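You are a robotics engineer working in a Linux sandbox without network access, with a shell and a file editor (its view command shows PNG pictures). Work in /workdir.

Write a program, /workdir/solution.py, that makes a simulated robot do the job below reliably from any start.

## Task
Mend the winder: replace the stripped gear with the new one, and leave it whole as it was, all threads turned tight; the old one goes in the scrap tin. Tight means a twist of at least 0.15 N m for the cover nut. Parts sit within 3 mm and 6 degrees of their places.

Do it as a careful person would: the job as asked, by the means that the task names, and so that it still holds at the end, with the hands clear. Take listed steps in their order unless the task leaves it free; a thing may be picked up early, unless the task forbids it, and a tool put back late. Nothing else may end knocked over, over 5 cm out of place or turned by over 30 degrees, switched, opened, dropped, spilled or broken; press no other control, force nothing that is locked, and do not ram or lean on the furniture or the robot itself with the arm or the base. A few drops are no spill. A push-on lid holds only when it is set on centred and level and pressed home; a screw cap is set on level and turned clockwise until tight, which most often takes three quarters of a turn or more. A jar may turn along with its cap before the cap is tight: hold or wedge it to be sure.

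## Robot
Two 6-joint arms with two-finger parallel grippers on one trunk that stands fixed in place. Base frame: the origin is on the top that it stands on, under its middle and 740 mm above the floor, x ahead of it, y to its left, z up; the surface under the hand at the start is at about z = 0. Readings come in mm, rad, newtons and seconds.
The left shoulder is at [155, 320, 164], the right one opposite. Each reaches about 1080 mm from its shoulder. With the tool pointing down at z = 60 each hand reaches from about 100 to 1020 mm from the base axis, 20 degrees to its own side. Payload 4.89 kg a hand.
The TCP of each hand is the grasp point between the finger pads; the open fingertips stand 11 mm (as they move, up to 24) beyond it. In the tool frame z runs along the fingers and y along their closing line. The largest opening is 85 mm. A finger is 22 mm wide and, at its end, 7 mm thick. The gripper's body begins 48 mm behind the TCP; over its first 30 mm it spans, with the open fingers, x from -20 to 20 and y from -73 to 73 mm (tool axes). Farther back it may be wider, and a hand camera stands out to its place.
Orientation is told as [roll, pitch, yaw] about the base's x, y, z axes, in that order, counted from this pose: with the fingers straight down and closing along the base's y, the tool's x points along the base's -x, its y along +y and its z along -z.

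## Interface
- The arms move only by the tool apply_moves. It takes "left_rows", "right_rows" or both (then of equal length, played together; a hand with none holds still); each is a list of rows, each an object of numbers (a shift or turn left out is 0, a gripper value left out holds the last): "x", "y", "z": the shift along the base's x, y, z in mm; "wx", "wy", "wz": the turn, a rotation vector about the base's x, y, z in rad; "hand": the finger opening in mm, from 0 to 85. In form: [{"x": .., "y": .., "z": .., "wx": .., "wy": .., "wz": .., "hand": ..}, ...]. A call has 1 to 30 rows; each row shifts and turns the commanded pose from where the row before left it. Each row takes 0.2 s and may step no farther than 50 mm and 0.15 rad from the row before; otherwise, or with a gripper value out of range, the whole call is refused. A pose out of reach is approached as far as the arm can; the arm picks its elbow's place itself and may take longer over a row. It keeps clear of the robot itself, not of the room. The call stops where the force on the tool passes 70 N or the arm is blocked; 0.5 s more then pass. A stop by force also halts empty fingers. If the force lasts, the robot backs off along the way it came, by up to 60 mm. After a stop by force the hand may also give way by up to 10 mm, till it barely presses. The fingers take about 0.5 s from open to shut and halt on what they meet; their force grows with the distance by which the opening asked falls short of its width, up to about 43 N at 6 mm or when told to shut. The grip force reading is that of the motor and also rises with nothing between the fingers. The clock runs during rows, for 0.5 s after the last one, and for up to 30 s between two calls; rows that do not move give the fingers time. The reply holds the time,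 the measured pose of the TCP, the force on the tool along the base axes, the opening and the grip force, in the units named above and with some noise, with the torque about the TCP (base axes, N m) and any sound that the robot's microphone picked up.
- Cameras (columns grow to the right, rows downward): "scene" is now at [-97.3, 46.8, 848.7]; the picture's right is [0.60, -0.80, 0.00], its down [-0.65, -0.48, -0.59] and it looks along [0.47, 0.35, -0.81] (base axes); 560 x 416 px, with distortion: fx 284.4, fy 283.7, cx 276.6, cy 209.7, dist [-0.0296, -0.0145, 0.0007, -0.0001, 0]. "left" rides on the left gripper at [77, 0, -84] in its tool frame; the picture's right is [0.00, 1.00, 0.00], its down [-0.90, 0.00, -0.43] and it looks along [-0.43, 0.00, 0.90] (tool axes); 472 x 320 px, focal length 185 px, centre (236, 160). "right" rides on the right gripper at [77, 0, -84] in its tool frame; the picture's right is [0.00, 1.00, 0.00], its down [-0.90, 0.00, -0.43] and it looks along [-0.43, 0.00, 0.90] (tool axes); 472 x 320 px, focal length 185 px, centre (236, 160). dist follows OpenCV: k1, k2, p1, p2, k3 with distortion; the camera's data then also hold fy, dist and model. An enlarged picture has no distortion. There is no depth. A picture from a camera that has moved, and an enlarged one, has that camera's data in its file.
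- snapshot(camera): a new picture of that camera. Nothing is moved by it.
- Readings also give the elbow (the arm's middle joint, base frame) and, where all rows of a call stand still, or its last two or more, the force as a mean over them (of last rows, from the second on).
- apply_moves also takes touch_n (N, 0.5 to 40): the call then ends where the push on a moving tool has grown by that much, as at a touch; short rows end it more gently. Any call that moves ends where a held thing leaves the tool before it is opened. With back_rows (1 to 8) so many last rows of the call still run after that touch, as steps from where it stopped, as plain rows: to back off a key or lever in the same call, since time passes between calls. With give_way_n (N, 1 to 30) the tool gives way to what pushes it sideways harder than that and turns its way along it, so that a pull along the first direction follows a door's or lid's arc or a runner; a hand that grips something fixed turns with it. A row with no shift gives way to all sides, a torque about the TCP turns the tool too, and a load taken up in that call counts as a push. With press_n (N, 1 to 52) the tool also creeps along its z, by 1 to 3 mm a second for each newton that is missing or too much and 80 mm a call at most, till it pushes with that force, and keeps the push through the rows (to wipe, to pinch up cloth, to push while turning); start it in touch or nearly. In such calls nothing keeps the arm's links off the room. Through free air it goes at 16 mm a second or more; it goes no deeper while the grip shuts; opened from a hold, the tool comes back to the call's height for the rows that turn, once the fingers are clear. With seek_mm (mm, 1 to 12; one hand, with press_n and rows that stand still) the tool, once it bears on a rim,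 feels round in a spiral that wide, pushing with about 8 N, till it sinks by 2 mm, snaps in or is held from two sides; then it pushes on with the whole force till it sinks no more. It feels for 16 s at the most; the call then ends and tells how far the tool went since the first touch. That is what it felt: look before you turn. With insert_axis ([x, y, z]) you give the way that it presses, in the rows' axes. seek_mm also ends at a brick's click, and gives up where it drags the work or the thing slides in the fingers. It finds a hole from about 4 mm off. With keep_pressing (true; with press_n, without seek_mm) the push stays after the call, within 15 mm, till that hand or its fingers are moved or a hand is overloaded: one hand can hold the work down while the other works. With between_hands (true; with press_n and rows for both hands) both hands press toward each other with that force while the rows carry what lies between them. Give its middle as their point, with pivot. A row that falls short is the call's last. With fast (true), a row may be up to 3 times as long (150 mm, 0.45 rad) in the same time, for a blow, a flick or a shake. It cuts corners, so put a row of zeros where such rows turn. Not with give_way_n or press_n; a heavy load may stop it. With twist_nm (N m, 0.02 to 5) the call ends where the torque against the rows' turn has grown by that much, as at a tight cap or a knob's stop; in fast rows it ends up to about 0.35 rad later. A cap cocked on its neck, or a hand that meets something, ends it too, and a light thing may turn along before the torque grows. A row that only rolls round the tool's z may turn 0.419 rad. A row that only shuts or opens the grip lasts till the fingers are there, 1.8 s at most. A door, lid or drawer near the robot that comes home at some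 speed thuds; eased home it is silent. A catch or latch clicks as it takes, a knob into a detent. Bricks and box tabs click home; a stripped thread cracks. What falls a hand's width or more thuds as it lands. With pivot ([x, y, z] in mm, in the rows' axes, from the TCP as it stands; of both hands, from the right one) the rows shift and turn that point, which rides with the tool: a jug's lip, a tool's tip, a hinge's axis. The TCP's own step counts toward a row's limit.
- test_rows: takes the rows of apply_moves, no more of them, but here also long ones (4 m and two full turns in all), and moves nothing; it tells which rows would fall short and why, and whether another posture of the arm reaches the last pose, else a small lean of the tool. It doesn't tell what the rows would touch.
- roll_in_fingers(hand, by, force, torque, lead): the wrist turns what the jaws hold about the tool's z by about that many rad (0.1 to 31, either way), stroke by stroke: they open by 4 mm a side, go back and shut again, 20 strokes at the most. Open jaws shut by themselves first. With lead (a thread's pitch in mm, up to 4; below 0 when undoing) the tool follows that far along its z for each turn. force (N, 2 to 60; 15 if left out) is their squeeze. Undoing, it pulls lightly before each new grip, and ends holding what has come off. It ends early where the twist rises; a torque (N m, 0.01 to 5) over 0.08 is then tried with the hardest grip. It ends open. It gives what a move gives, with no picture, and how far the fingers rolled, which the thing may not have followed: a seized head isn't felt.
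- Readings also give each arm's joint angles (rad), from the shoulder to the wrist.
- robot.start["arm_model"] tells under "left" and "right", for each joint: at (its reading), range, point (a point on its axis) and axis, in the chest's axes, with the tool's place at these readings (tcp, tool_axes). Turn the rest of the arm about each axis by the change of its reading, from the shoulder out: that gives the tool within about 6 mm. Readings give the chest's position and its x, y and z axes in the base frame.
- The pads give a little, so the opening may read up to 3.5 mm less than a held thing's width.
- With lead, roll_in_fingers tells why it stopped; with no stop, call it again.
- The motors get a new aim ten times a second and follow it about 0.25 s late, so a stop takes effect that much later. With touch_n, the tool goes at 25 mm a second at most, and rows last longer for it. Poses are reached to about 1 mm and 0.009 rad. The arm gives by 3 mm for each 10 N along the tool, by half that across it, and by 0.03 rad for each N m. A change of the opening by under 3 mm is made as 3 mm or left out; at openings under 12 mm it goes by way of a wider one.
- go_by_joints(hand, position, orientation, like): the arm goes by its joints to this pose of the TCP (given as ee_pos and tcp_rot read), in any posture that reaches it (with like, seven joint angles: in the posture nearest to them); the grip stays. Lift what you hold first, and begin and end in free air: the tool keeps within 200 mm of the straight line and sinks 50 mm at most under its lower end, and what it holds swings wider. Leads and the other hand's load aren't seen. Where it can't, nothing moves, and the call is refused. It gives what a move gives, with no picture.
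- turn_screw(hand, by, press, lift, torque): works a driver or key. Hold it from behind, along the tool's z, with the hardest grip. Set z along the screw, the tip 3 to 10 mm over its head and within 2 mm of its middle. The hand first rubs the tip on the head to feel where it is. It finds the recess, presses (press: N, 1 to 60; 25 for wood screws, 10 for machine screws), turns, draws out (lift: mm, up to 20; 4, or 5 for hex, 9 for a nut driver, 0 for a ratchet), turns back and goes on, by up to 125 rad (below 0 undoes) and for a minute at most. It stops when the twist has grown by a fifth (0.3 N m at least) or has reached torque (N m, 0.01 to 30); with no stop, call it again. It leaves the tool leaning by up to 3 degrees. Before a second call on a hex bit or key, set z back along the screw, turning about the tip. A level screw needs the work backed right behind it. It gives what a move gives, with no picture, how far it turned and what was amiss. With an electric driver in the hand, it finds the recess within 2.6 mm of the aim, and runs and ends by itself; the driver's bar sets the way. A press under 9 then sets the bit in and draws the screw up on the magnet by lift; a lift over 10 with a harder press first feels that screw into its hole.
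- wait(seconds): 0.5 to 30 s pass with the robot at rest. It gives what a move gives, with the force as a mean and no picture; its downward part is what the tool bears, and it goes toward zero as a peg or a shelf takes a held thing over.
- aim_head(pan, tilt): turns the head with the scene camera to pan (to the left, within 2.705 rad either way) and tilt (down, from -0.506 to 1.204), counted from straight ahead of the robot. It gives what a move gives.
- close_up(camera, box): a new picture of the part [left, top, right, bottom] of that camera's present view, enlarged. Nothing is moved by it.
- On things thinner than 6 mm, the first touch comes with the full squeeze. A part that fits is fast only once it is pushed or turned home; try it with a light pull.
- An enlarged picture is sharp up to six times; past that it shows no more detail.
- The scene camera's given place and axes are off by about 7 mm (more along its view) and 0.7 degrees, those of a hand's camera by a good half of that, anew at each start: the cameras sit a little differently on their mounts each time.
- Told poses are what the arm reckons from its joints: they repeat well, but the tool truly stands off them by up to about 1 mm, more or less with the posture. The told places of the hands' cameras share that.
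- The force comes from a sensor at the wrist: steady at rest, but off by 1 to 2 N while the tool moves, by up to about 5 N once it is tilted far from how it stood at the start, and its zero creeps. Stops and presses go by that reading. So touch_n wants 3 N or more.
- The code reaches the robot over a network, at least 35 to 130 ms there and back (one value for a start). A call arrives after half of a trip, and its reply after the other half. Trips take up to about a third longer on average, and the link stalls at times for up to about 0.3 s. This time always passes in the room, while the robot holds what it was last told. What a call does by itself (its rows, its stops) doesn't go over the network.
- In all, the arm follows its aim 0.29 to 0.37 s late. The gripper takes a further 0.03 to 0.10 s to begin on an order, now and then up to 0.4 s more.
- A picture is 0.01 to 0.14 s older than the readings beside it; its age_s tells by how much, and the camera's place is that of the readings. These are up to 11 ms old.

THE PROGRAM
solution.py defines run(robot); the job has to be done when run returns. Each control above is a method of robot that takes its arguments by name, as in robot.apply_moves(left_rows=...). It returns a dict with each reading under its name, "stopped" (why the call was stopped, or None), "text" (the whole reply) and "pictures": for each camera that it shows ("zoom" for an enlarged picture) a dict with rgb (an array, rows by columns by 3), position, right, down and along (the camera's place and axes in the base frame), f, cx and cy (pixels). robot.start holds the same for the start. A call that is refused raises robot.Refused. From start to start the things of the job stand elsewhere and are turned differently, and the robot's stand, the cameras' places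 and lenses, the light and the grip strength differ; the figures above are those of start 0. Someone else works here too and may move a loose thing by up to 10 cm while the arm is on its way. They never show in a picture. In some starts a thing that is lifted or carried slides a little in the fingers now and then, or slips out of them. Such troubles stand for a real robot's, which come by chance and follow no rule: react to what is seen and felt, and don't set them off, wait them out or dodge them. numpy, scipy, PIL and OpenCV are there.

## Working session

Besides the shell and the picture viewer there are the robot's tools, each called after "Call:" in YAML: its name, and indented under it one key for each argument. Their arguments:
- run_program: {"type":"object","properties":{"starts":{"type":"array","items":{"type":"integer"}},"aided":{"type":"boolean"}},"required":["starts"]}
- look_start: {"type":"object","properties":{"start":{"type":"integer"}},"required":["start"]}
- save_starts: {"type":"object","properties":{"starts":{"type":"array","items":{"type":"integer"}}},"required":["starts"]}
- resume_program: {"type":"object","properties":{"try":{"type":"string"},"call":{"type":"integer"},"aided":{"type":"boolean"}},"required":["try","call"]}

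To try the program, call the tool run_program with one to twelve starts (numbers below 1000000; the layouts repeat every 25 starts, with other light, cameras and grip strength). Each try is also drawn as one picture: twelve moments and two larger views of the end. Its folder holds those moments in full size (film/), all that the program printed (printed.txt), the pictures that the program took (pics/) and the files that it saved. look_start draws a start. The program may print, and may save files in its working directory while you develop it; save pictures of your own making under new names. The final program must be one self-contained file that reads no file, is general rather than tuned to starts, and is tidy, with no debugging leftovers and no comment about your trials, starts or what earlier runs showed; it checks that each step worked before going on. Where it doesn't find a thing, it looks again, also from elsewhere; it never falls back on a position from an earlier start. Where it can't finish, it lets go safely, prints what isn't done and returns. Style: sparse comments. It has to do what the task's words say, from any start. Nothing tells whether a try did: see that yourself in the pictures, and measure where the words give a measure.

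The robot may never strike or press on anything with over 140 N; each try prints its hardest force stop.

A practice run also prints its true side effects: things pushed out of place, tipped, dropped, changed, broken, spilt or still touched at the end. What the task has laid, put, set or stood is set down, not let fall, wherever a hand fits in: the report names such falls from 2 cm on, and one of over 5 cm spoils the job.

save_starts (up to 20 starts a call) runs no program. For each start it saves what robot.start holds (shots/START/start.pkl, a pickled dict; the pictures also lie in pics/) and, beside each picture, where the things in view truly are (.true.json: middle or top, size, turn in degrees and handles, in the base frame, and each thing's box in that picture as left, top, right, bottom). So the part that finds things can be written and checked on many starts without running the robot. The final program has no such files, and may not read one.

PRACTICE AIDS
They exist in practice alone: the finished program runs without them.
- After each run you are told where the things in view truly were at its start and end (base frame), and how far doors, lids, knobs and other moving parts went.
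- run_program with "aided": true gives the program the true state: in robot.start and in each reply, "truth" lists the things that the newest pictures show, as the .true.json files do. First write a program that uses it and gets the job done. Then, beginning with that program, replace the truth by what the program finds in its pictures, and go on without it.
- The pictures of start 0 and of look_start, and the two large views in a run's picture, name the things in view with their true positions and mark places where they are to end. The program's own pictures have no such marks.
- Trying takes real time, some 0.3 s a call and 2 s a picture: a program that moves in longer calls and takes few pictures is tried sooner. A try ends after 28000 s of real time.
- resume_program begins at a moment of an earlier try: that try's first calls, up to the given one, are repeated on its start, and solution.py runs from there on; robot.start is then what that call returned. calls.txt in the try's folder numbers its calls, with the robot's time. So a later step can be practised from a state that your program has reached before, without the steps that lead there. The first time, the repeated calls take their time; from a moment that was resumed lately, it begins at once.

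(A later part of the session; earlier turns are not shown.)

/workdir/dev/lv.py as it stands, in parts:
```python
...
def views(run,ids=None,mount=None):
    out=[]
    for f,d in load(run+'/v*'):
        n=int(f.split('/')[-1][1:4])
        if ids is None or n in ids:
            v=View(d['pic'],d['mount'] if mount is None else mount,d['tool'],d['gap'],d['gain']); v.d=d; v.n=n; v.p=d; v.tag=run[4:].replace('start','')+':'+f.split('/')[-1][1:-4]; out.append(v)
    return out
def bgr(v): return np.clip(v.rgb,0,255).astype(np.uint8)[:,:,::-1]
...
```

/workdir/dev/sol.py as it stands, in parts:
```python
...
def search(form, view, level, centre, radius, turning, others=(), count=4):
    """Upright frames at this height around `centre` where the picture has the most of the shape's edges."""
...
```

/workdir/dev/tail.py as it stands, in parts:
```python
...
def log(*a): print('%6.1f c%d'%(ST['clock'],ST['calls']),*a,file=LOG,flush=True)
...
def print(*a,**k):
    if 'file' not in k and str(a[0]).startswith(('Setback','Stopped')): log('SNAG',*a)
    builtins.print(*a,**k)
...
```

```bash
cd /workdir; cat dev/p2.py; cat dev/tail.py; cat dev/lv.py; cat dev/ed.py
```

```text
def search(form, view, level, centre, radius, turning, others=(), count=4):
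    """Upright frames at this height around `centre` where the picture has the most of the shape's edges."""
    size = np.linalg.norm(form.edges[:, :2], axis=1).max()
    cell = min(4.0, max(1.2, size / 22, radius / 130))
    n, pad = int(radius / cell), int(size / cell) + 2
    steps = np.arange(-n - pad, n + pad + 1) * cell
    grid = np.stack(np.meshgrid(centre[0] + steps, centre[1] + steps, indexing="ij"), -1)
    model = form.edges[::max(1, len(form.edges) // 90)]
    layers, layer_of = np.unique(model[:, [2, 9, 6, 7, 8]], axis=0, return_inverse=True)
    roof, toward = view.roof_with(others), np.moveaxis(view.place[:2] - grid, 2, 0)
    px = cell * view.f[0] / max(np.linalg.norm(view.place - (*centre[:2], level)), 50)
    image = cv2.GaussianBlur(view.rgb, (0, 0), max(0.4, px / 2))
    by_table = 0.5 + 0.5 * np.float32(cv2.dilate(view.bare, np.ones((7, 7))))

    def normals(z, tint, side):
        uv = view.project(np.dstack([grid, np.full(grid.shape[:2], level + z)]))
        plan = cv2.GaussianBlur(sample(image, uv) @ np.float32(tint), (0, 0), 1.0)
        shown = cv2.erode((sample(roof, uv, 999) < level + z - 1).astype(np.uint8), np.ones((5, 5)))
        slope = -np.array(np.gradient(plan))
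        return slope * shown * sample(by_table, uv) * (side * np.sum(slope * toward, 0) > 0) / (np.hypot(*slope) + 4)

    slopes = [normals(z, tint, -1) + (drop >= 0) * normals(z - drop, tint, 1) for z, drop, *tint in layers]
    best, best_yaw = np.full((2 * n + 1,) * 2, -1.0, np.float32), np.zeros((2 * n + 1,) * 2)
    for yaw in np.arange(0, 2 * np.pi, 2.5 * cell / size) if turning else (0.0,):
        axes, score = turn(UP * yaw)[:2, :2], np.zeros_like(best)
        cells = np.round(model[:, :2] @ axes.T / cell).astype(int) + pad
        for (i, j), (nx, ny), layer in zip(cells, np.float32(model[:, 3:5] @ axes.T), layer_of.ravel()):
            window = slopes[layer][:, i:i + 2 * n + 1, j:j + 2 * n + 1]
            score += window[0] * nx + window[1] * ny
        best_yaw[score > best] = yaw
        best = np.maximum(best, score)
    best[np.hypot(*np.meshgrid(steps[pad:-pad], steps[pad:-pad])) > radius] = -1
    found = []
    for _ in range(count):
        i, j = np.unravel_index(np.argmax(best), best.shape)
        if best[i, j] < 0.12 * len(model):
            break
        found.append(flat(*grid[i + pad, j + pad], level, best_yaw[i, j]))
        cv2.circle(best, (int(j), int(i)), int(15 / cell), -1.0, -1)
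    return found


# The parts; each has its origin at the middle of its underside, the winder and the cover on the gear's axis

PITCH, STUD_X = 1.25, 54.0
WINDER = shape(
    [rectangle(69.2, -149.2, 108.7, 16.3, TEAL, 16, 45), ring(55.8, 28.2, (0, -0.4, -0.6), (0, -80), 10, blur=1.3),
     ring(2.8, 40.7, LIGHT, (0, -80), n=16), ring(8, 19.6, AMBER, n=40)],
    [brick((-69.5, 69.5), (-149.5, 109.5), (0, 17)), drum(55, 20, 30, (0, -80)), drum(9.5, 30, 40, (0, -80)),
     drum(9, 32, 72, (0, -122)), drum(3.3, 21, 40), drum(15, 20, 31, (0, 40)), drum(5, 31, 66, (0, 40)),
     np.vstack([drum(2, 18, 19, (0, 95)), drum(2, 100, 105, (0, 105))]), drum(9, 103, 111, (0, 113))]
    + [block for x in (-STUD_X, STUD_X) for block in (drum(8, 18, 43, (x, 0)), drum(4, 43, 57, (x, 0)))])
COVER = shape(
    [rectangle(67.8, -21.05, 55.75, 5, LIGHT), ring(4.6, 5, DARK, (-STUD_X, 0), n=20), ring(4.6, 5, DARK, (STUD_X, 0), n=20)],
    [brick((-68, 68), (-21, 56), (0, 5)), brick((-6, 6), (-18, 5), (5, 23))],
    [mouth(4.6, 5, (-STUD_X, 0)), mouth(4.6, 5, (STUD_X, 0)), mouth(6, 5, (0, 40))])
NUT = shape(
    [ring(13.3, 17.8, DARK, n=80, lobe=0.46)],
    [drum(7.8, 0, 6), np.vstack([drum(9.6, 4.5, 8.5, top=13.5), drum(13.5, 19, 20, top=11)])], [mouth(3.5, 0)])
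HELD_NUT, STANDING_NUT = (
    shape([ring(13.3, 17.8, DARK, drop=-1, n=80, lobe=0.46), ring(11.4, 20, tint, n=80, lobe=0.46)], NUT.blocks)
    for tint in (DARK, LIGHT))
CORE = shape([ring(27.7, 4.2, RED, drop=3), ring(14.9, 74.5, RED, drop=-1, n=30)], [drum(28, 0, 5), drum(18.5, 6, 76, top=14.5)])
NEW_GEAR, OLD_GEAR = (
    shape([ring(25, 10.2, tint, blur=1.8), ring(4.1, 22, DARK, n=30)], [drum(25, 0, 10), drum(9.4, 11.5, 22)], [mouth(3.5, 0), mouth(3.5, 22)])
    for tint in (WHITE, AMBER))
TIN = shape(
    [rectangle(57, -47, 47, 25, DARK, 23, corner=14)],
    [brick((-57, 57), (-47, 47), (0, 4))] + [brick((s * 52, s * 57), (-47, 47), (3, 25)) for s in (-1, 1)]
    + [brick((-57, 57), (s * 42, s * 47), (3, 25)) for s in (-1, 1)])


def skin(blocks, spacing=6.0):
    """Points all over the surface of convex blocks."""
    points = []
    for block in blocks:
        for corners in block[ConvexHull(block).simplices]:
            n = math.ceil(np.linalg.norm(corners - np.roll(corners, 1, 0), axis=1).max() / spacing * 1.5)
            points.append(np.array([(i, j, n - i - j) for i in range(n + 1) for j in range(n + 1 - i)]) @ corners / n)
    points = np.vstack(points)
    return points[np.unique(np.round(points / spacing), axis=0, return_index=True)[1]]


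# A grip on a fallen part: how far up its axis, the fingers' gap, and 0 to close across the axis or QUARTER along it
Waist = namedtuple("Waist", "level gap heading")


class Part:
    """A thing and where it is: `local` is its frame within that of what it is `on` (None for the table).

    Fingers take it from above at `pinch`, where it is `width` thick, or, when it has fallen over, by one of its `waists`.
    It slides onto its `seat` from `entry` above it, and it can rest at the tilts in `rests`."""

    round, colour, rests, waists = False, (), (0.0,), ()
    held_form = standing_form = None

    def __init__(self, name, form, seat=None):
        self.name, self.form, self.seat = name, form, seat
        self.points = skin(form.blocks, 5.0)
        self.height = self.points[:, 2].max()
        self.radius = np.linalg.norm(self.points[:, :2], axis=1).max()
        self.middle = (self.points.min(0) + self.points.max(0)) / 2
        self.span = np.linalg.norm(self.points - self.middle, axis=1).max()
        self.on, self.local, self.lost = None, None, False

    @property
    def frame(self):
        return self.local if self.on is None else self.on.frame @ self.local

    @property
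    def blocks(self):
        frame = self.frame
        return [put(frame, block) for block in self.form.blocks]

    @property
    def cloud(self):
        return put(self.frame, self.points)

    @property
    def awry(self):
        return self.on is None and (tilt_of(self.local) > 0.01 or self.local[2, 3] > 0.5)

    def place(self, frame, on=None):
        self.on, self.local = on, frame if on is None else np.linalg.inv(on.frame) @ frame

    def resting(self, tilt):
        lying = tipped(tilt) @ pose(-UP * self.middle)
        return pose(-UP * put(lying, self.points)[:, 2].min()) @ lying


class Gear(Part):
    round, entry, rests = True, 20.0, (0.0, QUARTER, 2.43)
    pinch, width, waists = UP * 13, 18.8, (Waist(7, 50, 0), Waist(11, 22, QUARTER))


class OldGear(Gear):
    colour = [((2.5, 0.1, -2.0), (6.0, 0.5, -0.55))]


class NewGear(Gear):
    colour = [((4.3, -0.13, -0.125), (6.0, 0.05, 0.05))]


class Cover(Part):
    entry, pinch, width = 23.0, np.array([0.0, -7.0, 9.0]), 12.0
    colour = [((4.7, -0.06, -0.225), (6.0, 0.055, -0.1))]


class Nut(Part):
    round, entry, rests = True, 9.0, (0.0, 0.87, QUARTER, math.pi)
    pinch, width, waists = UP * 4.5, 26.2, (Waist(13, 26.2, 0), Waist(10, 20, QUARTER))
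    colour = [((2.6, -0.2, -0.27), (3.85, 0.25, 0.2)), ((2.6, -0.2, -0.12), (4.6, 0.2, 0.2))]
    held_form, standing_form = HELD_NUT, STANDING_NUT


class Core(Part):
    round, entry, rests = True, 14.0, (0.0, 1.76)
    pinch, width, waists = UP * 28, 33.1, (Waist(40, 32.4, 0), Waist(64, 30, 0), Waist(39, 78, QUARTER))
    colour = [((2.0, 0.5, -0.6), (6.0, 3.0, 0.4))]


def moved(form, frame):
    model = form.edges.copy()
    model[:, :3], model[:, 3:6] = put(frame, model[:, :3]), model[:, 3:6] @ frame[:3, :3].T
    return Shape(model, [put(frame, block) for block in form.blocks])


def joined(base, parts):
    """One shape of a base and the parts on their seats."""
    forms = [base] + [moved(part.form, part.seat) for part in parts]
    return shape([form.edges for form in forms], [block for form in forms for block in form.blocks])


class Table:
    """Charts of the bare `room` on the table and of the `height` that unknown things on it may have."""

    CELL = 5.0

    def __init__(self, views, known, centre, foot):
        steps = np.arange(-520, 521, self.CELL)
        self.corner = centre + steps[0]
        grid = np.stack(np.meshgrid(centre[0] + steps, centre[1] + steps, 0.0, indexing="ij"), -1)[:, :, 0]
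        bare, taken = np.zeros((2, *grid.shape[:2]), bool)
        for view in views:
            uv = view.project(grid)
            shown = sample(cv2.dilate(view.roof_with(known), np.ones((9, 9))), uv, 999) < -9
            shown &= np.linalg.norm(grid[..., :2] - view.place[:2], axis=2) < 1.8 * view.place[2]
            like = sample(view.bare, uv, 0) > 0
            bare |= shown & like
            taken |= shown & ~like
        unseen = ~bare & ~taken
        taken &= ~bare & (np.linalg.norm(grid[..., :2] - foot, axis=2) > 290) & (grid[..., 0] > foot[0] + 60)
        taken = cv2.morphologyEx(taken.astype(np.uint8), cv2.MORPH_OPEN, np.ones((5, 5)))
        taken |= cv2.dilate(taken, np.ones((41, 1)), anchor=(0, 40)) & unseen
        taken = cv2.morphologyEx(taken, cv2.MORPH_CLOSE, cv2.getStructuringElement(cv2.MORPH_ELLIPSE, (25, 25)))
        self.room = cv2.distanceTransform(np.uint8(bare & (taken == 0)), cv2.DIST_L2, 5) * self.CELL
        self.height = np.minimum(cv2.distanceTransform(taken, cv2.DIST_L2, 5) * self.CELL * 2.5, 275)
        self.points = np.dstack([grid[..., :2], self.height])[self.height > 0]

    def at(self, chart, xy):
        cell = np.clip(np.round((xy - self.corner) / self.CELL).astype(int), 0, len(chart) - 1)
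        return chart[cell[..., 0], cell[..., 1]]
import pickle, time, traceback
np.set_printoptions(precision=2,suppress=True,linewidth=220)
LOG=open('log.txt','w'); ST=dict(truth=None,clock=0,n=0,calls=0,tests=0,t0=time.time())
def log(*a): print('%6.1f c%d'%(ST['clock'],ST['calls']),*a,file=LOG,flush=True)
class Proxy:
    def __init__(s,r): s._r=r
    def __getattr__(s,k):
        f=getattr(s._r,k)
        if k in('start','Refused'): return f
        def g(**kw):
            if ST['clock']>OPT.get('cap',9999) or ST['tests']>1500: raise RuntimeError('cap')
            r=f(**kw); ST['calls']+=1; ST['clock']=r.get('clock',ST['clock'])
            if r.get('truth') is not None and k in('snapshot','close_up'): ST['truth']=r['truth']
            if k in('snapshot','close_up'): ST['pic']=r['pictures']['zoom' if k=='close_up' else kw['camera']]
            if k=='test_rows':
                ST['tests']+=1
                if 'every row is in reach' not in r['text']: log('      test',r['text'][:130].replace('\n',' '))
            if k=='apply_moves':
                sd='left' if 'left_rows' in kw else 'right'; rows=kw[sd+'_rows']
                ex=[l[:150] for l in r['text'].split('\n') if not l.startswith(('left_','right_','clock','chest','head pan','left joints','right joints','stopped in'))]
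                log('      mv',sd[0],len(rows),{a:b for a,b in kw.items() if 'rows' not in a} or '','p',r[sd+'_ee_pos'],r[sd+'_tcp_rot'],'F',r[sd+'_force'],'Mz',r[sd+'_moment'][2],'g',r[sd+'_finger_gap'],(r['stopped'] or '')[10:75],ex or '')
            return r
        return g
NAMES={'winder':('ball winder',(0,-14.5,55.5)),'scrap tin':('scrap tin',(0,0,12)),'stripped gear':('stripped gear',(0,0,11)),'new gear':('gear',(0,0,11)),'cover':('gear cover',(0,17.4,11.5)),'nut':('cover nut',(0,0,10)),'core':('winding core',(0,0,39))}
def err(part):
    if part.local is None: return ''
    n,o=NAMES[part.name]; c=put(part.frame,o); out='at %s y%.0f t%.0f'%(part.frame[:3,3].round(1),np.degrees(yaw_of(part.frame)),np.degrees(tilt_of(part.frame)))
    ts=[t for t in ST['truth'] or [] if t['name']==n and 'centre' in t]
    if ts:
        t=min(ts,key=lambda t:np.linalg.norm(t['centre']-c)); out+=' ERR %s true y%.0f t%.0f'%((c-t['centre']).round(1),t['yaw']+90,t['tilt'])
    return out
_fit=fit; FITS=[]
def fit(*a,**k):
    r=_fit(*a,**k); FITS.append((round(float(r[1]),2),round(float(r[2]),2))); return r
def wrap(cls,name,depth):
    f=getattr(cls,name)
    def g(self,*a,**k):
        part=next((x for x in a if isinstance(x,Part)),None); del FITS[:]
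        if depth<2: log('  '*depth+'>',name,part.name if part else '')
        before=part.local.copy() if name=='check_hold' else None
        r=f(self,*a,**k)
        log('  '*depth+'<',name,part.name if part else '',r if isinstance(r,(bool,np.bool_,list)) else '',err(part) if part else '',sorted(FITS)[::-1][:3] if depth==2 else '',
            '' if before is None else 'd %s %s'%((part.local-before)[:3,3],np.degrees(Rotation.from_matrix(part.local[:3,:3]@before[:3,:3].T).as_rotvec()).round(1)))
        return r
    setattr(cls,name,g)
for n in('take','park','line_up','close_on','bring','offer','locate','pull_core','unscrew','tighten','sweep','hunt','examine','pick_up','scan'): wrap(Mender,n,1)
for n in('sight','find','check_hold'): wrap(Mender,n,2)
_look=Mender.look
def look(self,points=None):
    v=_look(self,points); ST['n']+=1
    part=None if points is None else next((p for p in self.parts if p.local is not None and len(p.points)==len(points) and np.allclose(p.cloud,points)),None)
    pickle.dump(dict(pic=ST['pic'],tool=v.tool,gap=v.gap,gain=self.gain,mount=self.mount.copy(),truth=ST['truth'],part=part and self.parts.index(part),held=self.hand.load and self.parts.index(self.hand.load),
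        frames=[None if p.local is None or p.lost else p.frame for p in self.parts]),open('v%03d_%s.pkl'%(ST['n'],part.name.split()[0] if part else 'all' if points is None else 'spot'),'wb'))
    log('    view',ST['n']); return v
Mender.look=look
def state(m):
    return dict(mount=m.mount,gain=m.gain,table=m.table and m.table.__dict__,eye=m.eye,load=m.hand.load and m.parts.index(m.hand.load),parts=[(None if p.on is None else 'hand' if p.on is m.hand else m.parts.index(p.on),p.local,p.lost) for p in m.parts])
def restore(m,s):
    m.mount[:]=s['mount']; m.gain=s['gain']; m.eye=s['eye']; m.table=Table.__new__(Table); m.table.__dict__=s['table']; m.hand.load=s['load'] and m.parts[s['load']]
    for p,(on,l,lost) in zip(m.parts,s['parts']): p.on=None if on is None else m.hand if on=='hand' else m.parts[on]; p.local=l; p.lost=lost
_att=Mender.attempt; _steps=Mender.steps
def attempt(self,step,*a):
    k=ST['step']=ST.get('step',OPT.get('first',0)-1)+1
    pickle.dump(state(self),open('state%d.pkl'%k,'wb'))
    log('STEP',k,step.__name__,'real %.0f'%(time.time()-ST['t0'])); r=_att(self,step,*a)
    if step.__name__=='survey':
        log('mount',np.degrees(self.mount[:3]),self.mount[3:],'gain',self.gain,FITS[-1:]); [log('   ',p.name,err(p)) for p in(self.winder,self.new,self.tin)]
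    return r
Mender.attempt=attempt
def steps(self):
    if 'STATE' in globals(): restore(self,pickle.loads(STATE))
    return _steps(self)[OPT.get('first',0):OPT.get('last',99)]
Mender.steps=steps
import builtins
def print(*a,**k):
    if 'file' not in k and str(a[0]).startswith(('Setback','Stopped')): log('SNAG',*a)
    builtins.print(*a,**k)
_best=Silhouettes.best
def best(self,rounds=3):
    r=_best(self,rounds)
    if r[0]>.3 or rounds==3: log('      sil',rounds,'%.2f'%r[0],put(r[1],self.part.middle).round(0),'t%.0f'%np.degrees(tilt_of(r[1])),'n',len(self.patches))
    return r
Silhouettes.best=best
RNG=np.random.default_rng(); DROPS=dict(OPT.get('drop',{})); _move=Arm.move
def move(self,stops,opening=None,step=48.0):
    p=self.load
    if p and DROPS.get(p.name) and np.linalg.norm((stops[-1]-self.aim)[:2,3])>60 and RNG.random()<OPT.get('chance',1):
        DROPS[p.name]-=1; fr=self.path(stops,28.0); d=np.array([np.linalg.norm((f-fr[0])[:2,3]) for f in fr])
        k=int(np.argmax(d>RNG.uniform(0.02,OPT.get('far',.9))*d[-1])); rows=rows_along(fr[:k+2]); rows[k-1]['hand']=min(85,self.gap+25)
        log('DROP',p.name,(fr[k]@p.local)[:3,3].round(0)); self.play(rows+[STILL]); self.play([{'z':45.}]*2); self.play([{'hand':0}])
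    return _move(self,stops,opening,step)
Arm.move=move
_run=run
def run(robot):
    ST['truth']=robot.start.get('truth')
    if 'left' not in robot.start.get('pictures',{}): robot.start['pictures']=robot.snapshot(camera='left')['pictures']
    try: _run(Proxy(robot))
    except Exception: print(traceback.format_exc()[-400:] if 'cap' not in traceback.format_exc()[-9:] else 'cap')
    print('t',ST['clock'],'real %.0f'%(time.time()-ST['t0']),'tests',ST['tests'],'views',ST['n'])
from dv import *; import sol as M; from sol import *; import time
class R: pass
def mender(s=0):
    r=R(); r.start=pickle.load(open(f'/workdir/shots/0/start.pkl','rb')); return Mender(r)
def views(run,ids=None,mount=None):
    out=[]
    for f,d in load(run+'/v*'):
        n=int(f.split('/')[-1][1:4])
        if ids is None or n in ids:
            v=View(d['pic'],d['mount'] if mount is None else mount,d['tool'],d['gap'],d['gain']); v.d=d; v.n=n; v.p=d; v.tag=run[4:].replace('start','')+':'+f.split('/')[-1][1:-4]; out.append(v)
    return out
def bgr(v): return np.clip(v.rgb,0,255).astype(np.uint8)[:,:,::-1]
def drawv(v,items,reach=1.2,others=(),mask=False):
    r=v.rgb; v.rgb=np.clip(r,0,255); im=draw(M,v,items,reach,mask,others); v.rgb=r; return im
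def state(run,k): return pickle.load(open(f'/workdir/runs/{run}/state{k}.pkl','rb'))
def drops(part=None,run='01[7]'):
    out=[]
    for f in sorted(glob.glob(f'/workdir/runs/{run}_*/drop*.pkl')):
        d=pickle.load(open(f,'rb'))
        if part is None or d['part'] in part:
            d['tag']=f.split('start')[1].replace('/drop',':')[:-4]
            d['wide']=[View(p['wide'],d['mount'],p['tool'],p['gap'],d['gain']) for p in d['pics']]
            d['zoom']=[View(p['zoom'],d['mount'],p['tool'],p['gap'],d['gain']) for p in d['pics']]
            out.append(d)
    return out
def sub(path, old, new, count=1):
    path='/workdir/dev/'+path
    s=open(path).read()
    assert s.count(old)>=1, (path, old[:60])
    open(path,'w').write(s.replace(old,new,count))
def block(path, a, b, new):
    path='/workdir/dev/'+path
    s=open(path).read(); i=s.index(a); j=s.index(b,i+1) if b else len(s)
    open(path,'w').write(s[:i]+new+s[j:])
```

```bash
cd /workdir; ls runs/019_start45 | head -30; grep -n "Setback\|SNAG\|step" runs/019_start45/log.txt | cut -c1-170 | head -50
```

```text
calls.txt
film
film.png
log.txt
pics
printed.txt
solution.py
state0.pkl
state1.pkl
state10.pkl
state2.pkl
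state3.pkl
state4.pkl
state5.pkl
state6.pkl
state7.pkl
state8.pkl
state9.pkl
v001_all.pkl
v002_all.pkl
v003_all.pkl
v004_cover.pkl
v005_all.pkl
v006_cover.pkl
v007_all.pkl
v008_cover.pkl
v009_winder.pkl
v010_core.pkl
v011_winder.pkl
v012_core.pkl
62:  55.3 c44 SNAG Setback: the core left the fingers.
247: 262.9 c194 SNAG Setback: the nut left the fingers.
392: 440.9 c297 SNAG Setback: the cover left the fingers.
476: 513.8 c355 SNAG Setback: the new gear left the fingers.
759: 804.9 c547 SNAG Setback: the left arm did not get where it was sent.
767: 815.1 c552 SNAG Setback: the left arm did not get where it was sent.
775: 823.1 c557 SNAG Setback: the left arm did not get where it was sent.
783: 831.0 c562 SNAG Setback: the left arm did not get where it was sent.
791: 839.0 c567 SNAG Setback: the left arm did not get where it was sent.
799: 847.4 c572 SNAG Setback: the left arm did not get where it was sent.
807: 855.5 c577 SNAG Setback: the left arm did not get where it was sent.
815: 863.6 c582 SNAG Setback: the left arm did not get where it was sent.
816: 863.6 c582 SNAG Stopped, because the left arm did not get where it was sent. Not done: push the core on; check the winder.
```

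```bash
cd /workdir; sed -n 735,778p runs/019_start45/log.txt | cut -c1-330
```

```text
 790.9 c534       mv l 16 {'touch_n': 5} p [150.5, 119.3, 51.0] [0.004, -0.004, -1.304] F [0.1, -0.1, 0.5] Mz 0.01 g 53.6  
 793.1 c535       mv l 1  p [150.5, 119.3, 51.0] [0.004, -0.004, -1.304] F [-0.1, 0.1, 0.2] Mz 0.01 g 32.0  
 793.1 c535   < close_on core  at [150.3 119.6   0. ] y16 t0 ERR [ 0.3 -0.4  0. ] true y-60 t0  
 794.9 c536       mv l 5 {'touch_n': 8} p [150.3, 119.6, 70.6] [0.004, -0.004, -1.304] F [-0.5, 0.0, -0.7] Mz 0.0 g 32.0  
 794.9 c536   < take core  at [150.3 119.9  19.6] y16 t0 ERR [ 0.3 -0.1 19.6] true y-60 t0  
 798.5 c538       mv l 13  p [305.5, 237.0, 127.0] [-0.031, -0.014, -1.574] F [-14.0, -6.6, 3.1] Mz -0.16 g 30.7  
 798.5 c539     view 108
 798.5 c539     < sight winder False at [308.8 198.6   0. ] y0 t0 ERR [-69.1 -15.9   0.5] true y-31 t0 [(0.02, 0.18)] 
 798.5 c539   > locate winder
 798.5 c539   > scan winder
 800.7 c541       mv l 6  p [311.1, 164.5, 219.9] [0.031, 0.011, -1.565] F [0.2, 0.7, -0.2] Mz -0.02 g 30.7  
 800.7 c542     view 109
 800.7 c542     < find winder True at [385.4 212.8   0. ] y-30 t0 ERR [0.1 0.2 0.5] true y-31 t0 [(0.97, 0.41), (0.96, 0.41), (0.67, 0.44)] 
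 800.7 c542     < sight winder True at [385.4 212.7  -0. ] y-30 t0 ERR [0.1 0.2 0.5] true y-31 t0 [(0.97, 0.41)] 
 800.7 c542   < scan winder True at [385.4 212.7  -0. ] y-30 t0 ERR [0.1 0.2 0.5] true y-31 t0  
 800.7 c542   < locate winder  at [385.4 212.7  -0. ] y-30 t0 ERR [0.1 0.2 0.5] true y-31 t0  
 803.4 c544       mv l 7  p [406.0, 247.2, 128.7] [-0.002, -0.012, -2.109] F [-4.4, -2.3, 7.6] Mz 0.0 g 30.7  
 803.4 c545     view 110
 803.4 c545     < sight winder True at [386.  212.1  -0. ] y-30 t0 ERR [ 0.7 -0.4  0.5] true y-31 t0 [(1.0, 0.18)] 
 803.4 c546     view 111
 803.4 c546     < check_hold core False at [405.8 247.2  77.7] y-31 t1 ERR [ 5.1  7.4 20.7] true y250 t33 [(0.17, 0.52), (0.16, 0.5), (0.15, 0.52)] d [0. 0. 0.] [0. 0. 0.]
 803.4 c546   < bring core  at [405.8 247.2  77.7] y-31 t1 ERR [ 5.1  7.4 20.7] true y250 t33  
 803.4 c546   > offer core
 804.9 c547       mv l 2  p [407.0, 247.8, 128.4] [0.002, -0.005, -2.105] F [-5.7, 0.5, 24.8] Mz -0.09 g 30.7  
 804.9 c547 SNAG Setback: the left arm did not get where it was sent.
 806.1 c548       mv l 2  p [407.2, 247.7, 128.3] [0.002, -0.005, -2.105] F [-4.9, 0.5, 24.5] Mz -0.04 g 30.7  
 810.9 c549       mv l 20 {'touch_n': 10} p [406.0, 246.7, 200.5] [0.01, 0.002, -2.099] F [-0.1, -0.4, -0.3] Mz 0.0 g 30.7  
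 810.9 c549   > bring core
 810.9 c549   > park core
 810.9 c550     view 112
 810.9 c550     < check_hold core False at [406.6 247.  149.5] y-30 t0 ERR [ 4.3  7.9 21.5] true y251 t34 [(0.02, 0.57), (0.02, 0.52), (0.02, 0.5)] d [0. 0. 0.] [0. 0. 0.]
 815.1 c552       mv l 14  p [404.3, -69.8, 79.3] [-0.005, -0.002, -2.1] F [-8.4, 3.4, 31.2] Mz 0.04 g 30.7  
 815.1 c552 SNAG Setback: the left arm did not get where it was sent.
 816.3 c553       mv l 2  p [404.6, -70.1, 79.1] [-0.005, -0.01, -2.1] F [-9.3, 1.5, 32.0] Mz 0.05 g 30.7  
 821.0 c554       mv l 20 {'touch_n': 10} p [406.1, -67.9, 145.3] [0.002, -0.005, -2.1] F [0.2, 0.2, -0.3] Mz 0.0 g 30.7  
 821.0 c554   > bring core
 821.0 c554   > park core
 821.0 c555     view 113
 821.0 c555     < check_hold core False at [406.2 -67.7  94.3] y-30 t0 ERR [ 3.3  5.3 21.3] true y254 t19 [(0.04, 0.57), (0.02, 0.54), (0.02, 0.52)] d [0. 0. 0.] [0. 0. 0.]
 823.1 c557       mv l 4  p [405.9, -69.0, 78.1] [0.0, -0.003, -2.1] F [-6.0, 1.8, 26.5] Mz 0.04 g 30.7  
 823.1 c557 SNAG Setback: the left arm did not get where it was sent.
 824.3 c558       mv l 2  p [406.0, -69.2, 78.1] [0.002, -0.003, -2.1] F [-5.3, 1.8, 26.3] Mz 0.05 g 30.7  
 829.0 c559       mv l 20 {'touch_n': 10} p [405.7, -68.0, 147.2] [0.002, -0.003, -2.1] F [0.2, 0.1, -0.9] Mz 0.01 g 30.7  
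 829.0 c559   > bring core
```

View /workdir/runs/019_start45/film.png

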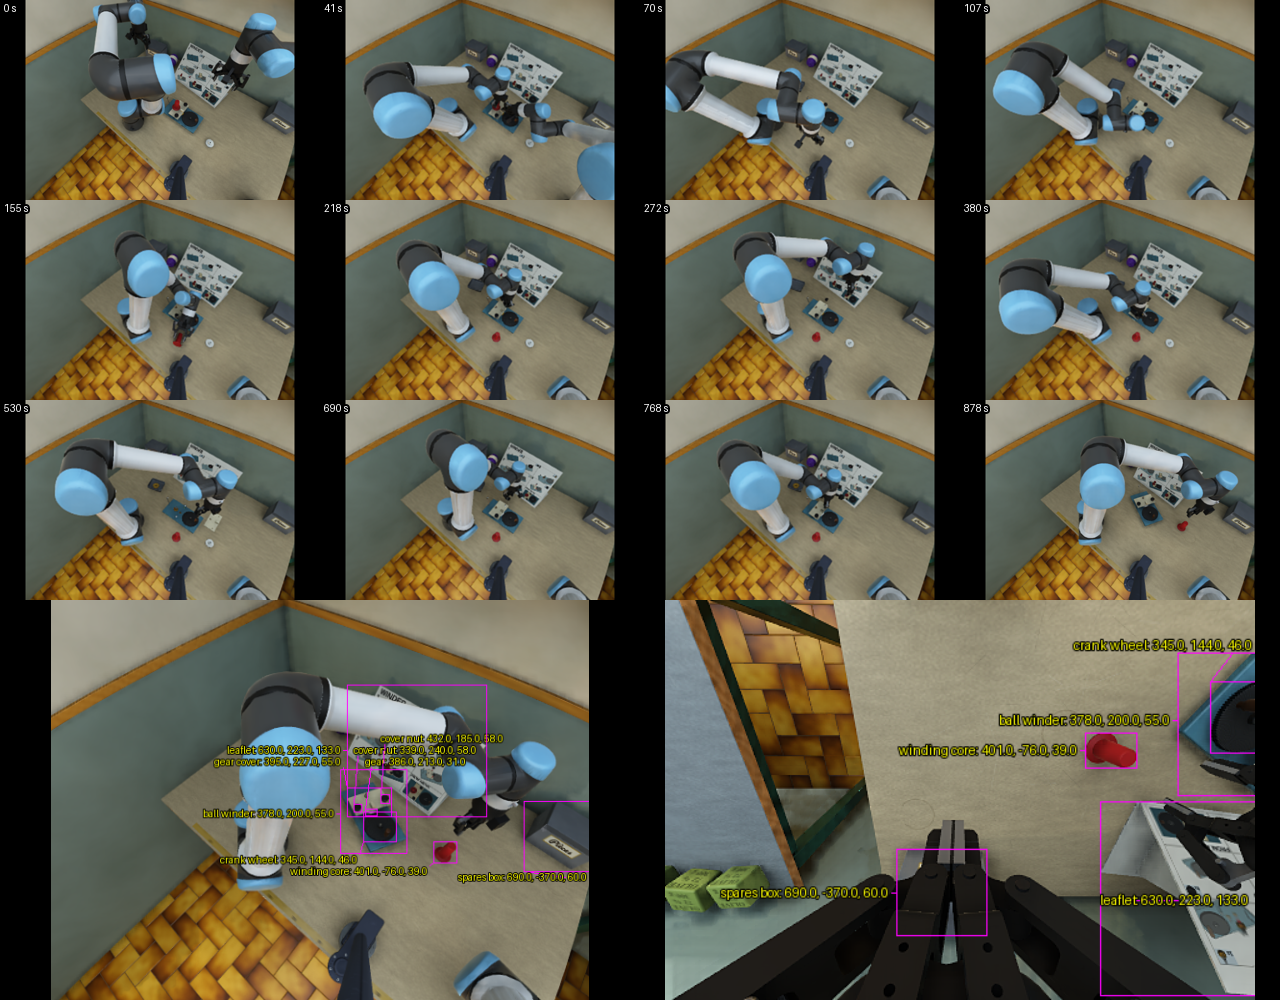

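```bash
cd /workdir/dev; cat pm.py | head -20; python3 - <<'E'
from lv import *
vs=views('/workdir/runs/019_start45'[9:] if 0 else '019_start45',[106,107,108,110,111,112])
print([v.tag for v in vs])
ims=[cv2.resize(bgr(v),(472,320)) for v in vs]
while len(ims)<6: ims.append(ims[0]*0)
cv2.imwrite('/workdir/pics/a.png',np.vstack([np.hstack(ims[:3]),np.hstack(ims[3:6])]))
E
cd /workdir; grep -h "check_hold" runs/01[689]_*/log.txt | grep "<" | awk '{print $5,$6,$7}' | sed 's/ at//' | sort | uniq -c
grep "check_hold" runs/01[689]_*/log.txt | grep False | sed 's/runs.//; s/log.txt://' | cut -c1-170 | grep -v 019_start45
```

```text
import sys,cv2,numpy as np,glob,pickle
def load(pat): return [(f,pickle.load(open(f,'rb'))) for f in sorted(glob.glob('/workdir/runs/'+pat+'.pkl'))]
def sheet(ims,cols=3,scale=1,out='/workdir/pics/a.png'):
    o=[]
    for n,im in ims:
        im=cv2.resize(im,(int(472*scale),int(320*scale)),interpolation=cv2.INTER_AREA).copy()
        cv2.putText(im,n,(3,14),0,.45,(0,255,255),1); o.append(im)
    while len(o)%cols: o.append(np.zeros_like(o[0]))
    cv2.imwrite(out,np.vstack([np.hstack(o[i:i+cols]) for i in range(0,len(o),cols)]))
def name(f): return f.split('/')[-2].split('_')[1][5:]+':'+f.split('/')[-1][1:-4]
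if __name__=='__main__':
    d=sys.argv[1]; fs=[]
    for t in sys.argv[2].split(','): fs+=load(d+'/v*_'+t)
    sheet([(name(f),p['rgb'][:,:,::-1]) for f,p in fs],int(sys.argv[3]) if len(sys.argv)>3 else 3,float(sys.argv[4]) if len(sys.argv)>4 else 1,*sys.argv[5:6])
['45:106_core', '45:107_core', '45:108_winder', '45:110_winder', '45:111_core', '45:112_core']
     12 core False
     59 core True
     47 cover True
     29 new gear True
      4 nut False
     99 nut True
     26 stripped gear True
016_start33/ 497.6 c332     < check_hold core False at [307.9 289.2  76. ] y0 t0 ERR [-0.1 -0.7  9. ] true y-5 t0 [(0.38, 0.5), (0.36, 0.52), (0.36, 0.52)] d [0. 0. 0.] [
016_start33/ 547.0 c379     < check_hold core False at [308.2 289.6  76.6] y1 t0 ERR [-0.6 -0.4  8.6] true y-5 t0 [(0.38, 0.5), (0.38, 0.5), (0.38, 0.5)] d [0. 0. 0.] [0.
016_start33/ 596.2 c426     < check_hold core False at [308.2 290.6  76.8] y0 t0 ERR [-0.6 -0.4  8.8] true y-6 t1 [(0.33, 0.5), (0.32, 0.52), (0.32, 0.52)] d [0. 0. 0.] [
018_start51/ 281.0 c181     < check_hold nut False at [450.7 240.3  36.3] y121 t50 ERR [ 0.7 -1.1 -0.3] true y-35 t52 [(0.39, 0.59), (0.38, 0.59), (0.36, 0.64)] d [0. 0. 
018_start58/ 328.6 c214     < check_hold nut False at [450.2  89.8  36.7] y10 t50 ERR [-0.2  0.1  0.2] true y190 t53 [(0.44, 0.59), (0.42, 0.62), (0.42, 0.58)] d [0. 0. 0
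019_start40/ 380.7 c248     < check_hold nut False at [156.2  97.   36. ] y157 t50 ERR [ 0.1 -0.  -0.6] true y-24 t53 [(0.42, 0.62), (0.41, 0.62), (0.4, 0.6)] d [0. 0. 0.
019_start42/ 308.4 c181     < check_hold nut False at [444.4  55.4  36.2] y49 t50 ERR [-0.5  0.2 -0.4] true y-16 t51 [(0.36, 0.59), (0.36, 0.59), (0.35, 0.59)] d [0. 0. 0
```

View /workdir/pics/a.png

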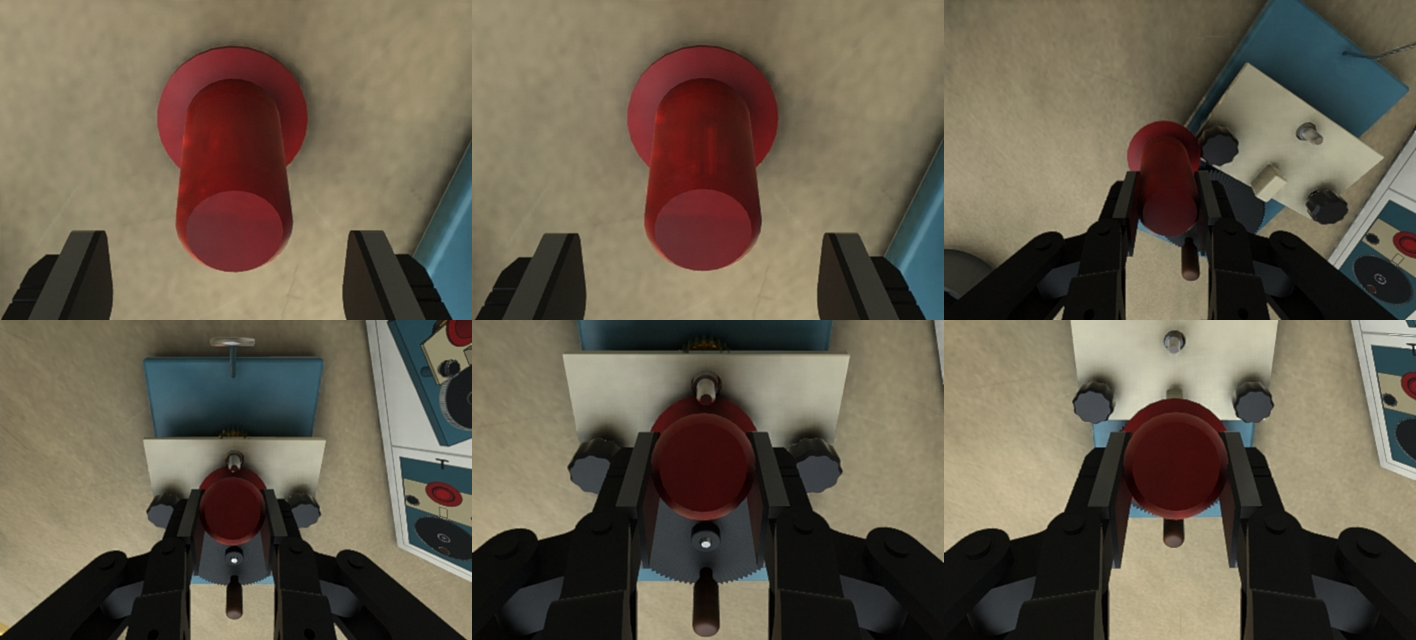

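```bash
cd /workdir; python3 - <<'E'
import glob,re
for f in sorted(glob.glob('runs/01[5689]_*/log.txt')):
    g=None; out=[]
    for l in open(f):
        m=re.search(r' g ([\d.]+)',l) if ' mv l' in l else None
        if m: g=float(m.group(1))
        if '< close_on core' in l: g0=g
        if '< check_hold core' in l:
            d=re.search(r' d \[([^\]]*)\]',l).group(1).split(); e=re.search(r'ERR \[([^\]]*)\]',l)
            out.append('%.1f>%.1f dz%.1f e%s'%(g0,g,float(d[2]),e.group(1).split()[2] if e else '?'))
    print(f.split('/')[1][:3]+f.split('start')[1][:2],' | '.join(out[:4]))
E
echo; grep "check_hold" runs/01[5689]_*/log.txt | grep True | grep -v "hold core" | python3 -c "
import sys,re,numpy as np
for l in sys.stdin:
    m=re.search(r' d \[([^\]]*)\] \[([^\]]*)\]',l); d=np.array(m.group(1).split(),float); r=np.array(m.group(2).split(),float); e=re.search(r'ERR \[([^\]]*)\]',l); e=np.array(e.group(1).split(),float) if e else np.zeros(3)
    if np.abs(d).max()>2.2 or np.abs(r[:2]).max()>2.5 or np.abs(e).max()>2.5: print(l[5:17],l.split('check_hold')[1][:12],d,r,'err',e)
"
```

```text
0150/ 33.1>33.1 dz0.1 e-0.4
0152/ 33.3>33.3 dz1.2 e1.1 | 33.3>33.3 dz0.4 e0.9 | 33.5>33.5 dz1.1 e-1.5 | 33.5>33.5 dz0.8 e-0.8
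01521 33.2>33.2 dz0.6 e0.7
01522 33.3>33.3 dz1.4 e1.2
01524 33.2>33.2 dz1.3 e0.6
0154/ 33.2>33.2 dz0.7 e0.9
01625 33.3>33.3 dz0.0 e0.1 | 33.3>33.3 dz1.1 e0.6
01626 33.2>33.2 dz-0.0 e0.3 | 33.2>33.2 dz-0.0 e0.1
01627 33.1>33.1 dz0.0 e0.4 | 33.1>33.1 dz-0.0 e0.5
01632 33.3>33.3 dz0.0 e-0.5 | 33.3>33.3 dz0.0 e-0.6
01633 33.1>33.1 dz0.0 e0.6 | 33.1>32.5 dz0.0 e9. | 33.1>32.5 dz0.0 e8.6 | 33.1>32.5 dz0.0 e8.8
01635 33.2>33.2 dz0.0 e-0.1 | 33.2>33.2 dz-0.0 e0.6
01638 33.1>33.1 dz0.0 e0.2 | 33.1>33.1 dz-0.0 e-0.
01639 33.1>33.1 dz0.0 e0.4 | 33.1>33.1 dz0.0 e-0.1
01644 33.2>33.2 dz0.6 e0.8 | 33.2>33.2 dz0.0 e-0.6
01646 33.2>33.2 dz0.6 e0.
01647 33.3>33.3 dz0.0 e0.
01649 33.2>33.2 dz0.0 e0.3 | 33.2>33.2 dz0.0 e0.4
01850 33.2>33.2 dz-0.0 e0.1
01851 33.2>33.2 dz0.0 e0.
01853 33.1>33.1 dz0.0 e-0.6
01855 33.1>33.1 dz0.0 e-0.4
01856 33.2>33.2 dz0.3 e0.5
01858 33.2>33.2 dz-0.0 e-0.4
01861 33.3>33.3 dz0.0 e-0.3
01862 33.2>33.2 dz-0.0 e-0.3 | 32.5>32.5 dz-0.0 e-0.2
01865 33.2>33.2 dz-0.0 e-0.3
01866 33.3>33.3 dz-0.0 e-0.4
01868 33.2>33.2 dz-0.4 e-0.6
01870 33.1>33.1 dz0.0 e0.1 | 32.8>32.8 dz-0.4 e-0.4
01927 33.1>33.1 dz0.0 e-0. | 33.1>33.1 dz0.4 e1.2 | 33.1>33.1 dz-0.3 e-0.3
01929 33.3>33.3 dz0.0 e-0.7 | 33.3>33.3 dz0.0 e-0.3
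01931 33.2>33.2 dz0.0 e-0.3 | 33.2>32.3 dz-0.0 e1.2
01933 33.1>33.1 dz0.0 e-0.2
01938 33.1>33.1 dz0.0 e0.1 | 32.0>32.0 dz-0.0 e-0.1
01940 33.3>33.3 dz-0.0 e-0.2 | 33.3>33.3 dz0.0 e-0.5
01942 33.1>33.1 dz-0.0 e-0.5 | 33.1>33.1 dz-0.0 e-0.3
01944 33.2>33.2 dz0.0 e0.1 | 32.0>32.0 dz0.0 e0.2
01945 33.3>33.3 dz-0.0 e-0.1 | 32.0>30.7 dz0.0 e20.7 | 32.0>30.7 dz0.0 e21.5 | 32.0>30.7 dz0.0 e21.3
01946 33.2>33.2 dz0.7 e1. | 33.2>33.2 dz0.0 e-0.9 | 33.2>33.2 dz-0.0 e0.1
01947 33.3>33.3 dz0.0 e0.1 | 32.5>32.5 dz-0.0 e-0.1
01948 33.1>33.1 dz-0.0 e-0.1

015_start0/l  nut True at [-2.33  0.22  2.85] [  0.    0.2 -17.3] err [ 3.  -0.4  3.1]
015_start2/l  cover True  [ 2.47  0.12 -0.05] [ 0.   0.8 -0.1] err [-0.4 -0.5 -0.3]
015_start21/  cover True  [ 2.29 -0.37  0.04] [-0.1  1.   0. ] err [-0.2 -0.6 -0.2]
015_start24/  nut True at [-1.38  0.49  2.55] [-0.  -0.1 -1.9] err [ 2.8 -0.8  1.6]
015_start4/l  nut True at [-2.56 -0.25  2.85] [  0.    0.3 -12.1] err [ 2.2 -1.5  3.1]
016_start25/  nut True at [-1.53  0.09  2.58] [  0.    0.2 -20.1] err [ 1.9 -0.3  1.7]
016_start32/  nut True at [-0.71 -0.11  2.59] [ -0.   -0.  -17.9] err [ 0.5 -0.7  1.7]
016_start35/  nut True at [-4.49  0.45  3.32] [  0.1   0.2 -33.8] err [ 4.  -1.5  3.4]
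016_start38/  nut True at [-2.4   0.33  1.04] [ 0.   0.1 -0.2] err [-1.2 -0.8  1.2]
016_start44/  cover True  [-1.57  0.11 -0.59] [0.  4.8 0.1] err [-0.2 -0.5  0.7]
018_start53/  nut True at [-1.52  0.12  2.98] [  0.    0.2 -20.6] err [ 1.8 -1.3  2.7]
019_start38/  nut True at [-2.35  0.32  1.07] [-0.   0.  -0.2] err [-0.3 -0.7  1.1]
019_start38/  nut True at [-2.52  0.    1.09] [0.  0.  0.5] err [-0.4 -1.9  0.8]
019_start44/  nut True at [-1.43  0.13  2.36] [ 0.   0.1 -9.4] err [ 1.9 -0.8  2.1]
019_start44/  nut True at [-1.1  -0.02  3.14] [  0.   -0.  -18.6] err [ 1.9 -1.   2.8]
019_start44/  nut True at [-0.44  0.29  2.48] [ 0.1 -0.6  3.3] err [ 0.1 -1.3  1.6]
```

```bash
cd /workdir; f=runs/019_start33/log.txt; n=$(grep -n "did not get the" $f | head -1 | cut -d: -f1); sed -n "$((n-32)),$((n+22))p" $f | grep -v "view\|  test\| > \|sil 2" | cut -c1-200; grep -B1 "did not get the" $f | grep " mv" | cut -c1-170
```

```text
 275.3 c175       mv l 1  p [298.6, 364.3, 261.7] [0.061, -0.016, 2.227] F [0.0, 0.1, -0.8] Mz 0.0 g 40.0  
 280.0 c176       mv l 20 {'touch_n': 10} p [298.8, 364.5, 339.7] [0.061, -0.016, 2.227] F [-0.7, 0.7, -0.6] Mz 0.01 g 40.0  
 281.9 c178       mv l 5  p [338.8, 294.5, 199.6] [0.003, 0.002, 2.101] F [-0.8, 1.6, 0.1] Mz 0.04 g 84.7  
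 284.2 c181       mv l 7  p [280.6, 285.7, 199.3] [-0.004, 0.004, 1.351] F [-0.4, 0.4, 0.1] Mz 0.02 g 84.7  
 288.6 c184       mv l 17  p [308.1, 464.7, 200.1] [0.0, 0.0, -2.698] F [-1.4, 0.5, -0.5] Mz 0.01 g 84.7  
 288.6 c185     < sight winder True at [309.1 250.    0. ] y0 t0 ERR [-0.8  0.5  0.5] true y0 t0 [(0.77, 0.69)] 
 299.4 c187       mv l 12  p [292.5, 281.8, 170.4] [-0.002, -0.004, 2.1] F [-0.9, 1.4, 0.6] Mz 0.02 g 84.7  
 301.8 c190       mv l 7  p [263.4, 277.9, 170.0] [0.0, 0.0, 1.356] F [0.1, 0.5, -0.3] Mz 0.03 g 84.7  
 306.9 c193       mv l 21  p [337.5, 341.9, 170.0] [0.005, 0.002, -1.503] F [-0.3, -0.4, 0.0] Mz 0.02 g 84.7  
 306.9 c194       sil 3 0.79 [272. 317.  41.] t0 n 3
 306.9 c194   < examine stripped gear True at [272.4 316.9  29.5] y-3 t0 ERR [-1.6 -0.1 11.5] true y-33 t180  
 306.9 c194   < hunt stripped gear True at [272.4 316.9  29.5] y-3 t0 ERR [-1.6 -0.1 11.5] true y-33 t180  
 306.9 c194   < locate stripped gear  at [272.4 316.9  29.5] y-3 t0 ERR [-1.6 -0.1 11.5] true y-33 t180  
 310.0 c196       mv l 3  p [272.2, 317.4, 107.1] [-0.002, 0.15, -1.501] F [-0.4, 0.3, -0.3] Mz 0.02 g 38.9  
 312.7 c197       mv l 10 {'touch_n': 5} p [272.8, 317.6, 68.3] [-0.002, 0.15, -1.501] F [0.0, -0.2, 0.4] Mz 0.02 g 38.9  
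 314.0 c198       mv l 1  p [272.0, 317.0, 68.4] [-0.002, 0.15, -1.501] F [-0.5, -0.3, 0.8] Mz -0.01 g 0.0  
 314.0 c198 SNAG Setback: the fingers did not get the stripped gear.
 315.1 c199       mv l 2  p [272.0, 317.0, 68.4] [-0.002, 0.15, -1.501] F [-0.6, -0.2, 0.6] Mz 0.0 g 0.0  
 316.4 c200       mv l 1  p [272.0, 317.0, 68.4] [-0.002, 0.15, -1.501] F [-0.4, -0.4, 0.7] Mz 0.0 g 40.0  
 321.1 c201       mv l 20 {'touch_n': 10} p [271.5, 316.9, 148.2] [-0.002, 0.15, -1.501] F [-0.5, 1.2, 0.2] Mz 0.0 g 40.0  
 323.4 c203       mv l 7  p [312.3, 385.6, 200.3] [0.0, -0.003, -2.1] F [-0.5, -0.2, -0.7] Mz -0.02 g 84.7  
 327.9 c206       mv l 18  p [250.1, 216.5, 200.1] [0.004, 0.004, 0.302] F [0.0, 0.3, 0.0] Mz 0.02 g 84.7  
 331.7 c209       mv l 14  p [312.2, 247.9, 200.0] [0.0, 0.0, 2.1] F [-1.6, 0.3, 0.3] Mz 0.0 g 84.7  
 331.7 c210     < sight winder True at [309.1 250.1   0. ] y0 t0 ERR [-0.9  0.6  0.5] true y0 t0 [(0.79, 0.76)] 
 343.4 c212       mv l 3  p [293.4, 282.2, 170.0] [0.0, 0.002, 2.098] F [-0.4, 0.0, -0.4] Mz 0.02 g 84.7  
 345.7 c215       mv l 7  p [263.7, 278.0, 169.7] [-0.003, 0.002, 1.352] F [0.6, -0.3, 0.0] Mz 0.0 g 84.7  
 350.9 c218       mv l 21  p [337.6, 342.2, 169.5] [0.004, -0.003, -1.501] F [-0.9, 0.1, -0.1] Mz 0.03 g 84.7  
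 314.0 c198       mv l 1  p [272.0, 317.0, 68.4] [-0.002, 0.15, -1.501] F [-0.5, -0.3, 0.8] Mz -0.01 g 0.0  
 361.0 c223       mv l 1  p [274.3, 314.8, 65.4] [0.072, 0.061, 0.072] F [-0.5, 0.1, 0.6] Mz 0.01 g 0.0  
 405.1 c249       mv l 1  p [275.9, 310.9, 67.6] [0.009, -0.388, 2.095] F [-0.1, 0.8, 1.5] Mz 0.03 g 0.0  
 448.4 c275       mv l 1  p [276.8, 310.3, 66.3] [0.037, -0.358, 2.089] F [-0.7, -0.1, 1.5] Mz -0.01 g 0.0  
 491.1 c300       mv l 1  p [267.2, 309.1, 64.7] [-0.024, -0.096, 2.101] F [-0.5, 0.1, 1.3] Mz 0.03 g 0.0  
 529.2 c325       mv l 1  p [266.4, 309.7, 66.9] [0.023, -0.258, 2.096] F [-0.1, 0.7, 1.0] Mz 0.04 g 0.0  
 570.5 c350       mv l 1  p [266.6, 308.6, 65.7] [-0.009, -0.095, 2.1] F [-0.4, -0.1, 1.3] Mz 0.01 g 0.0  
```

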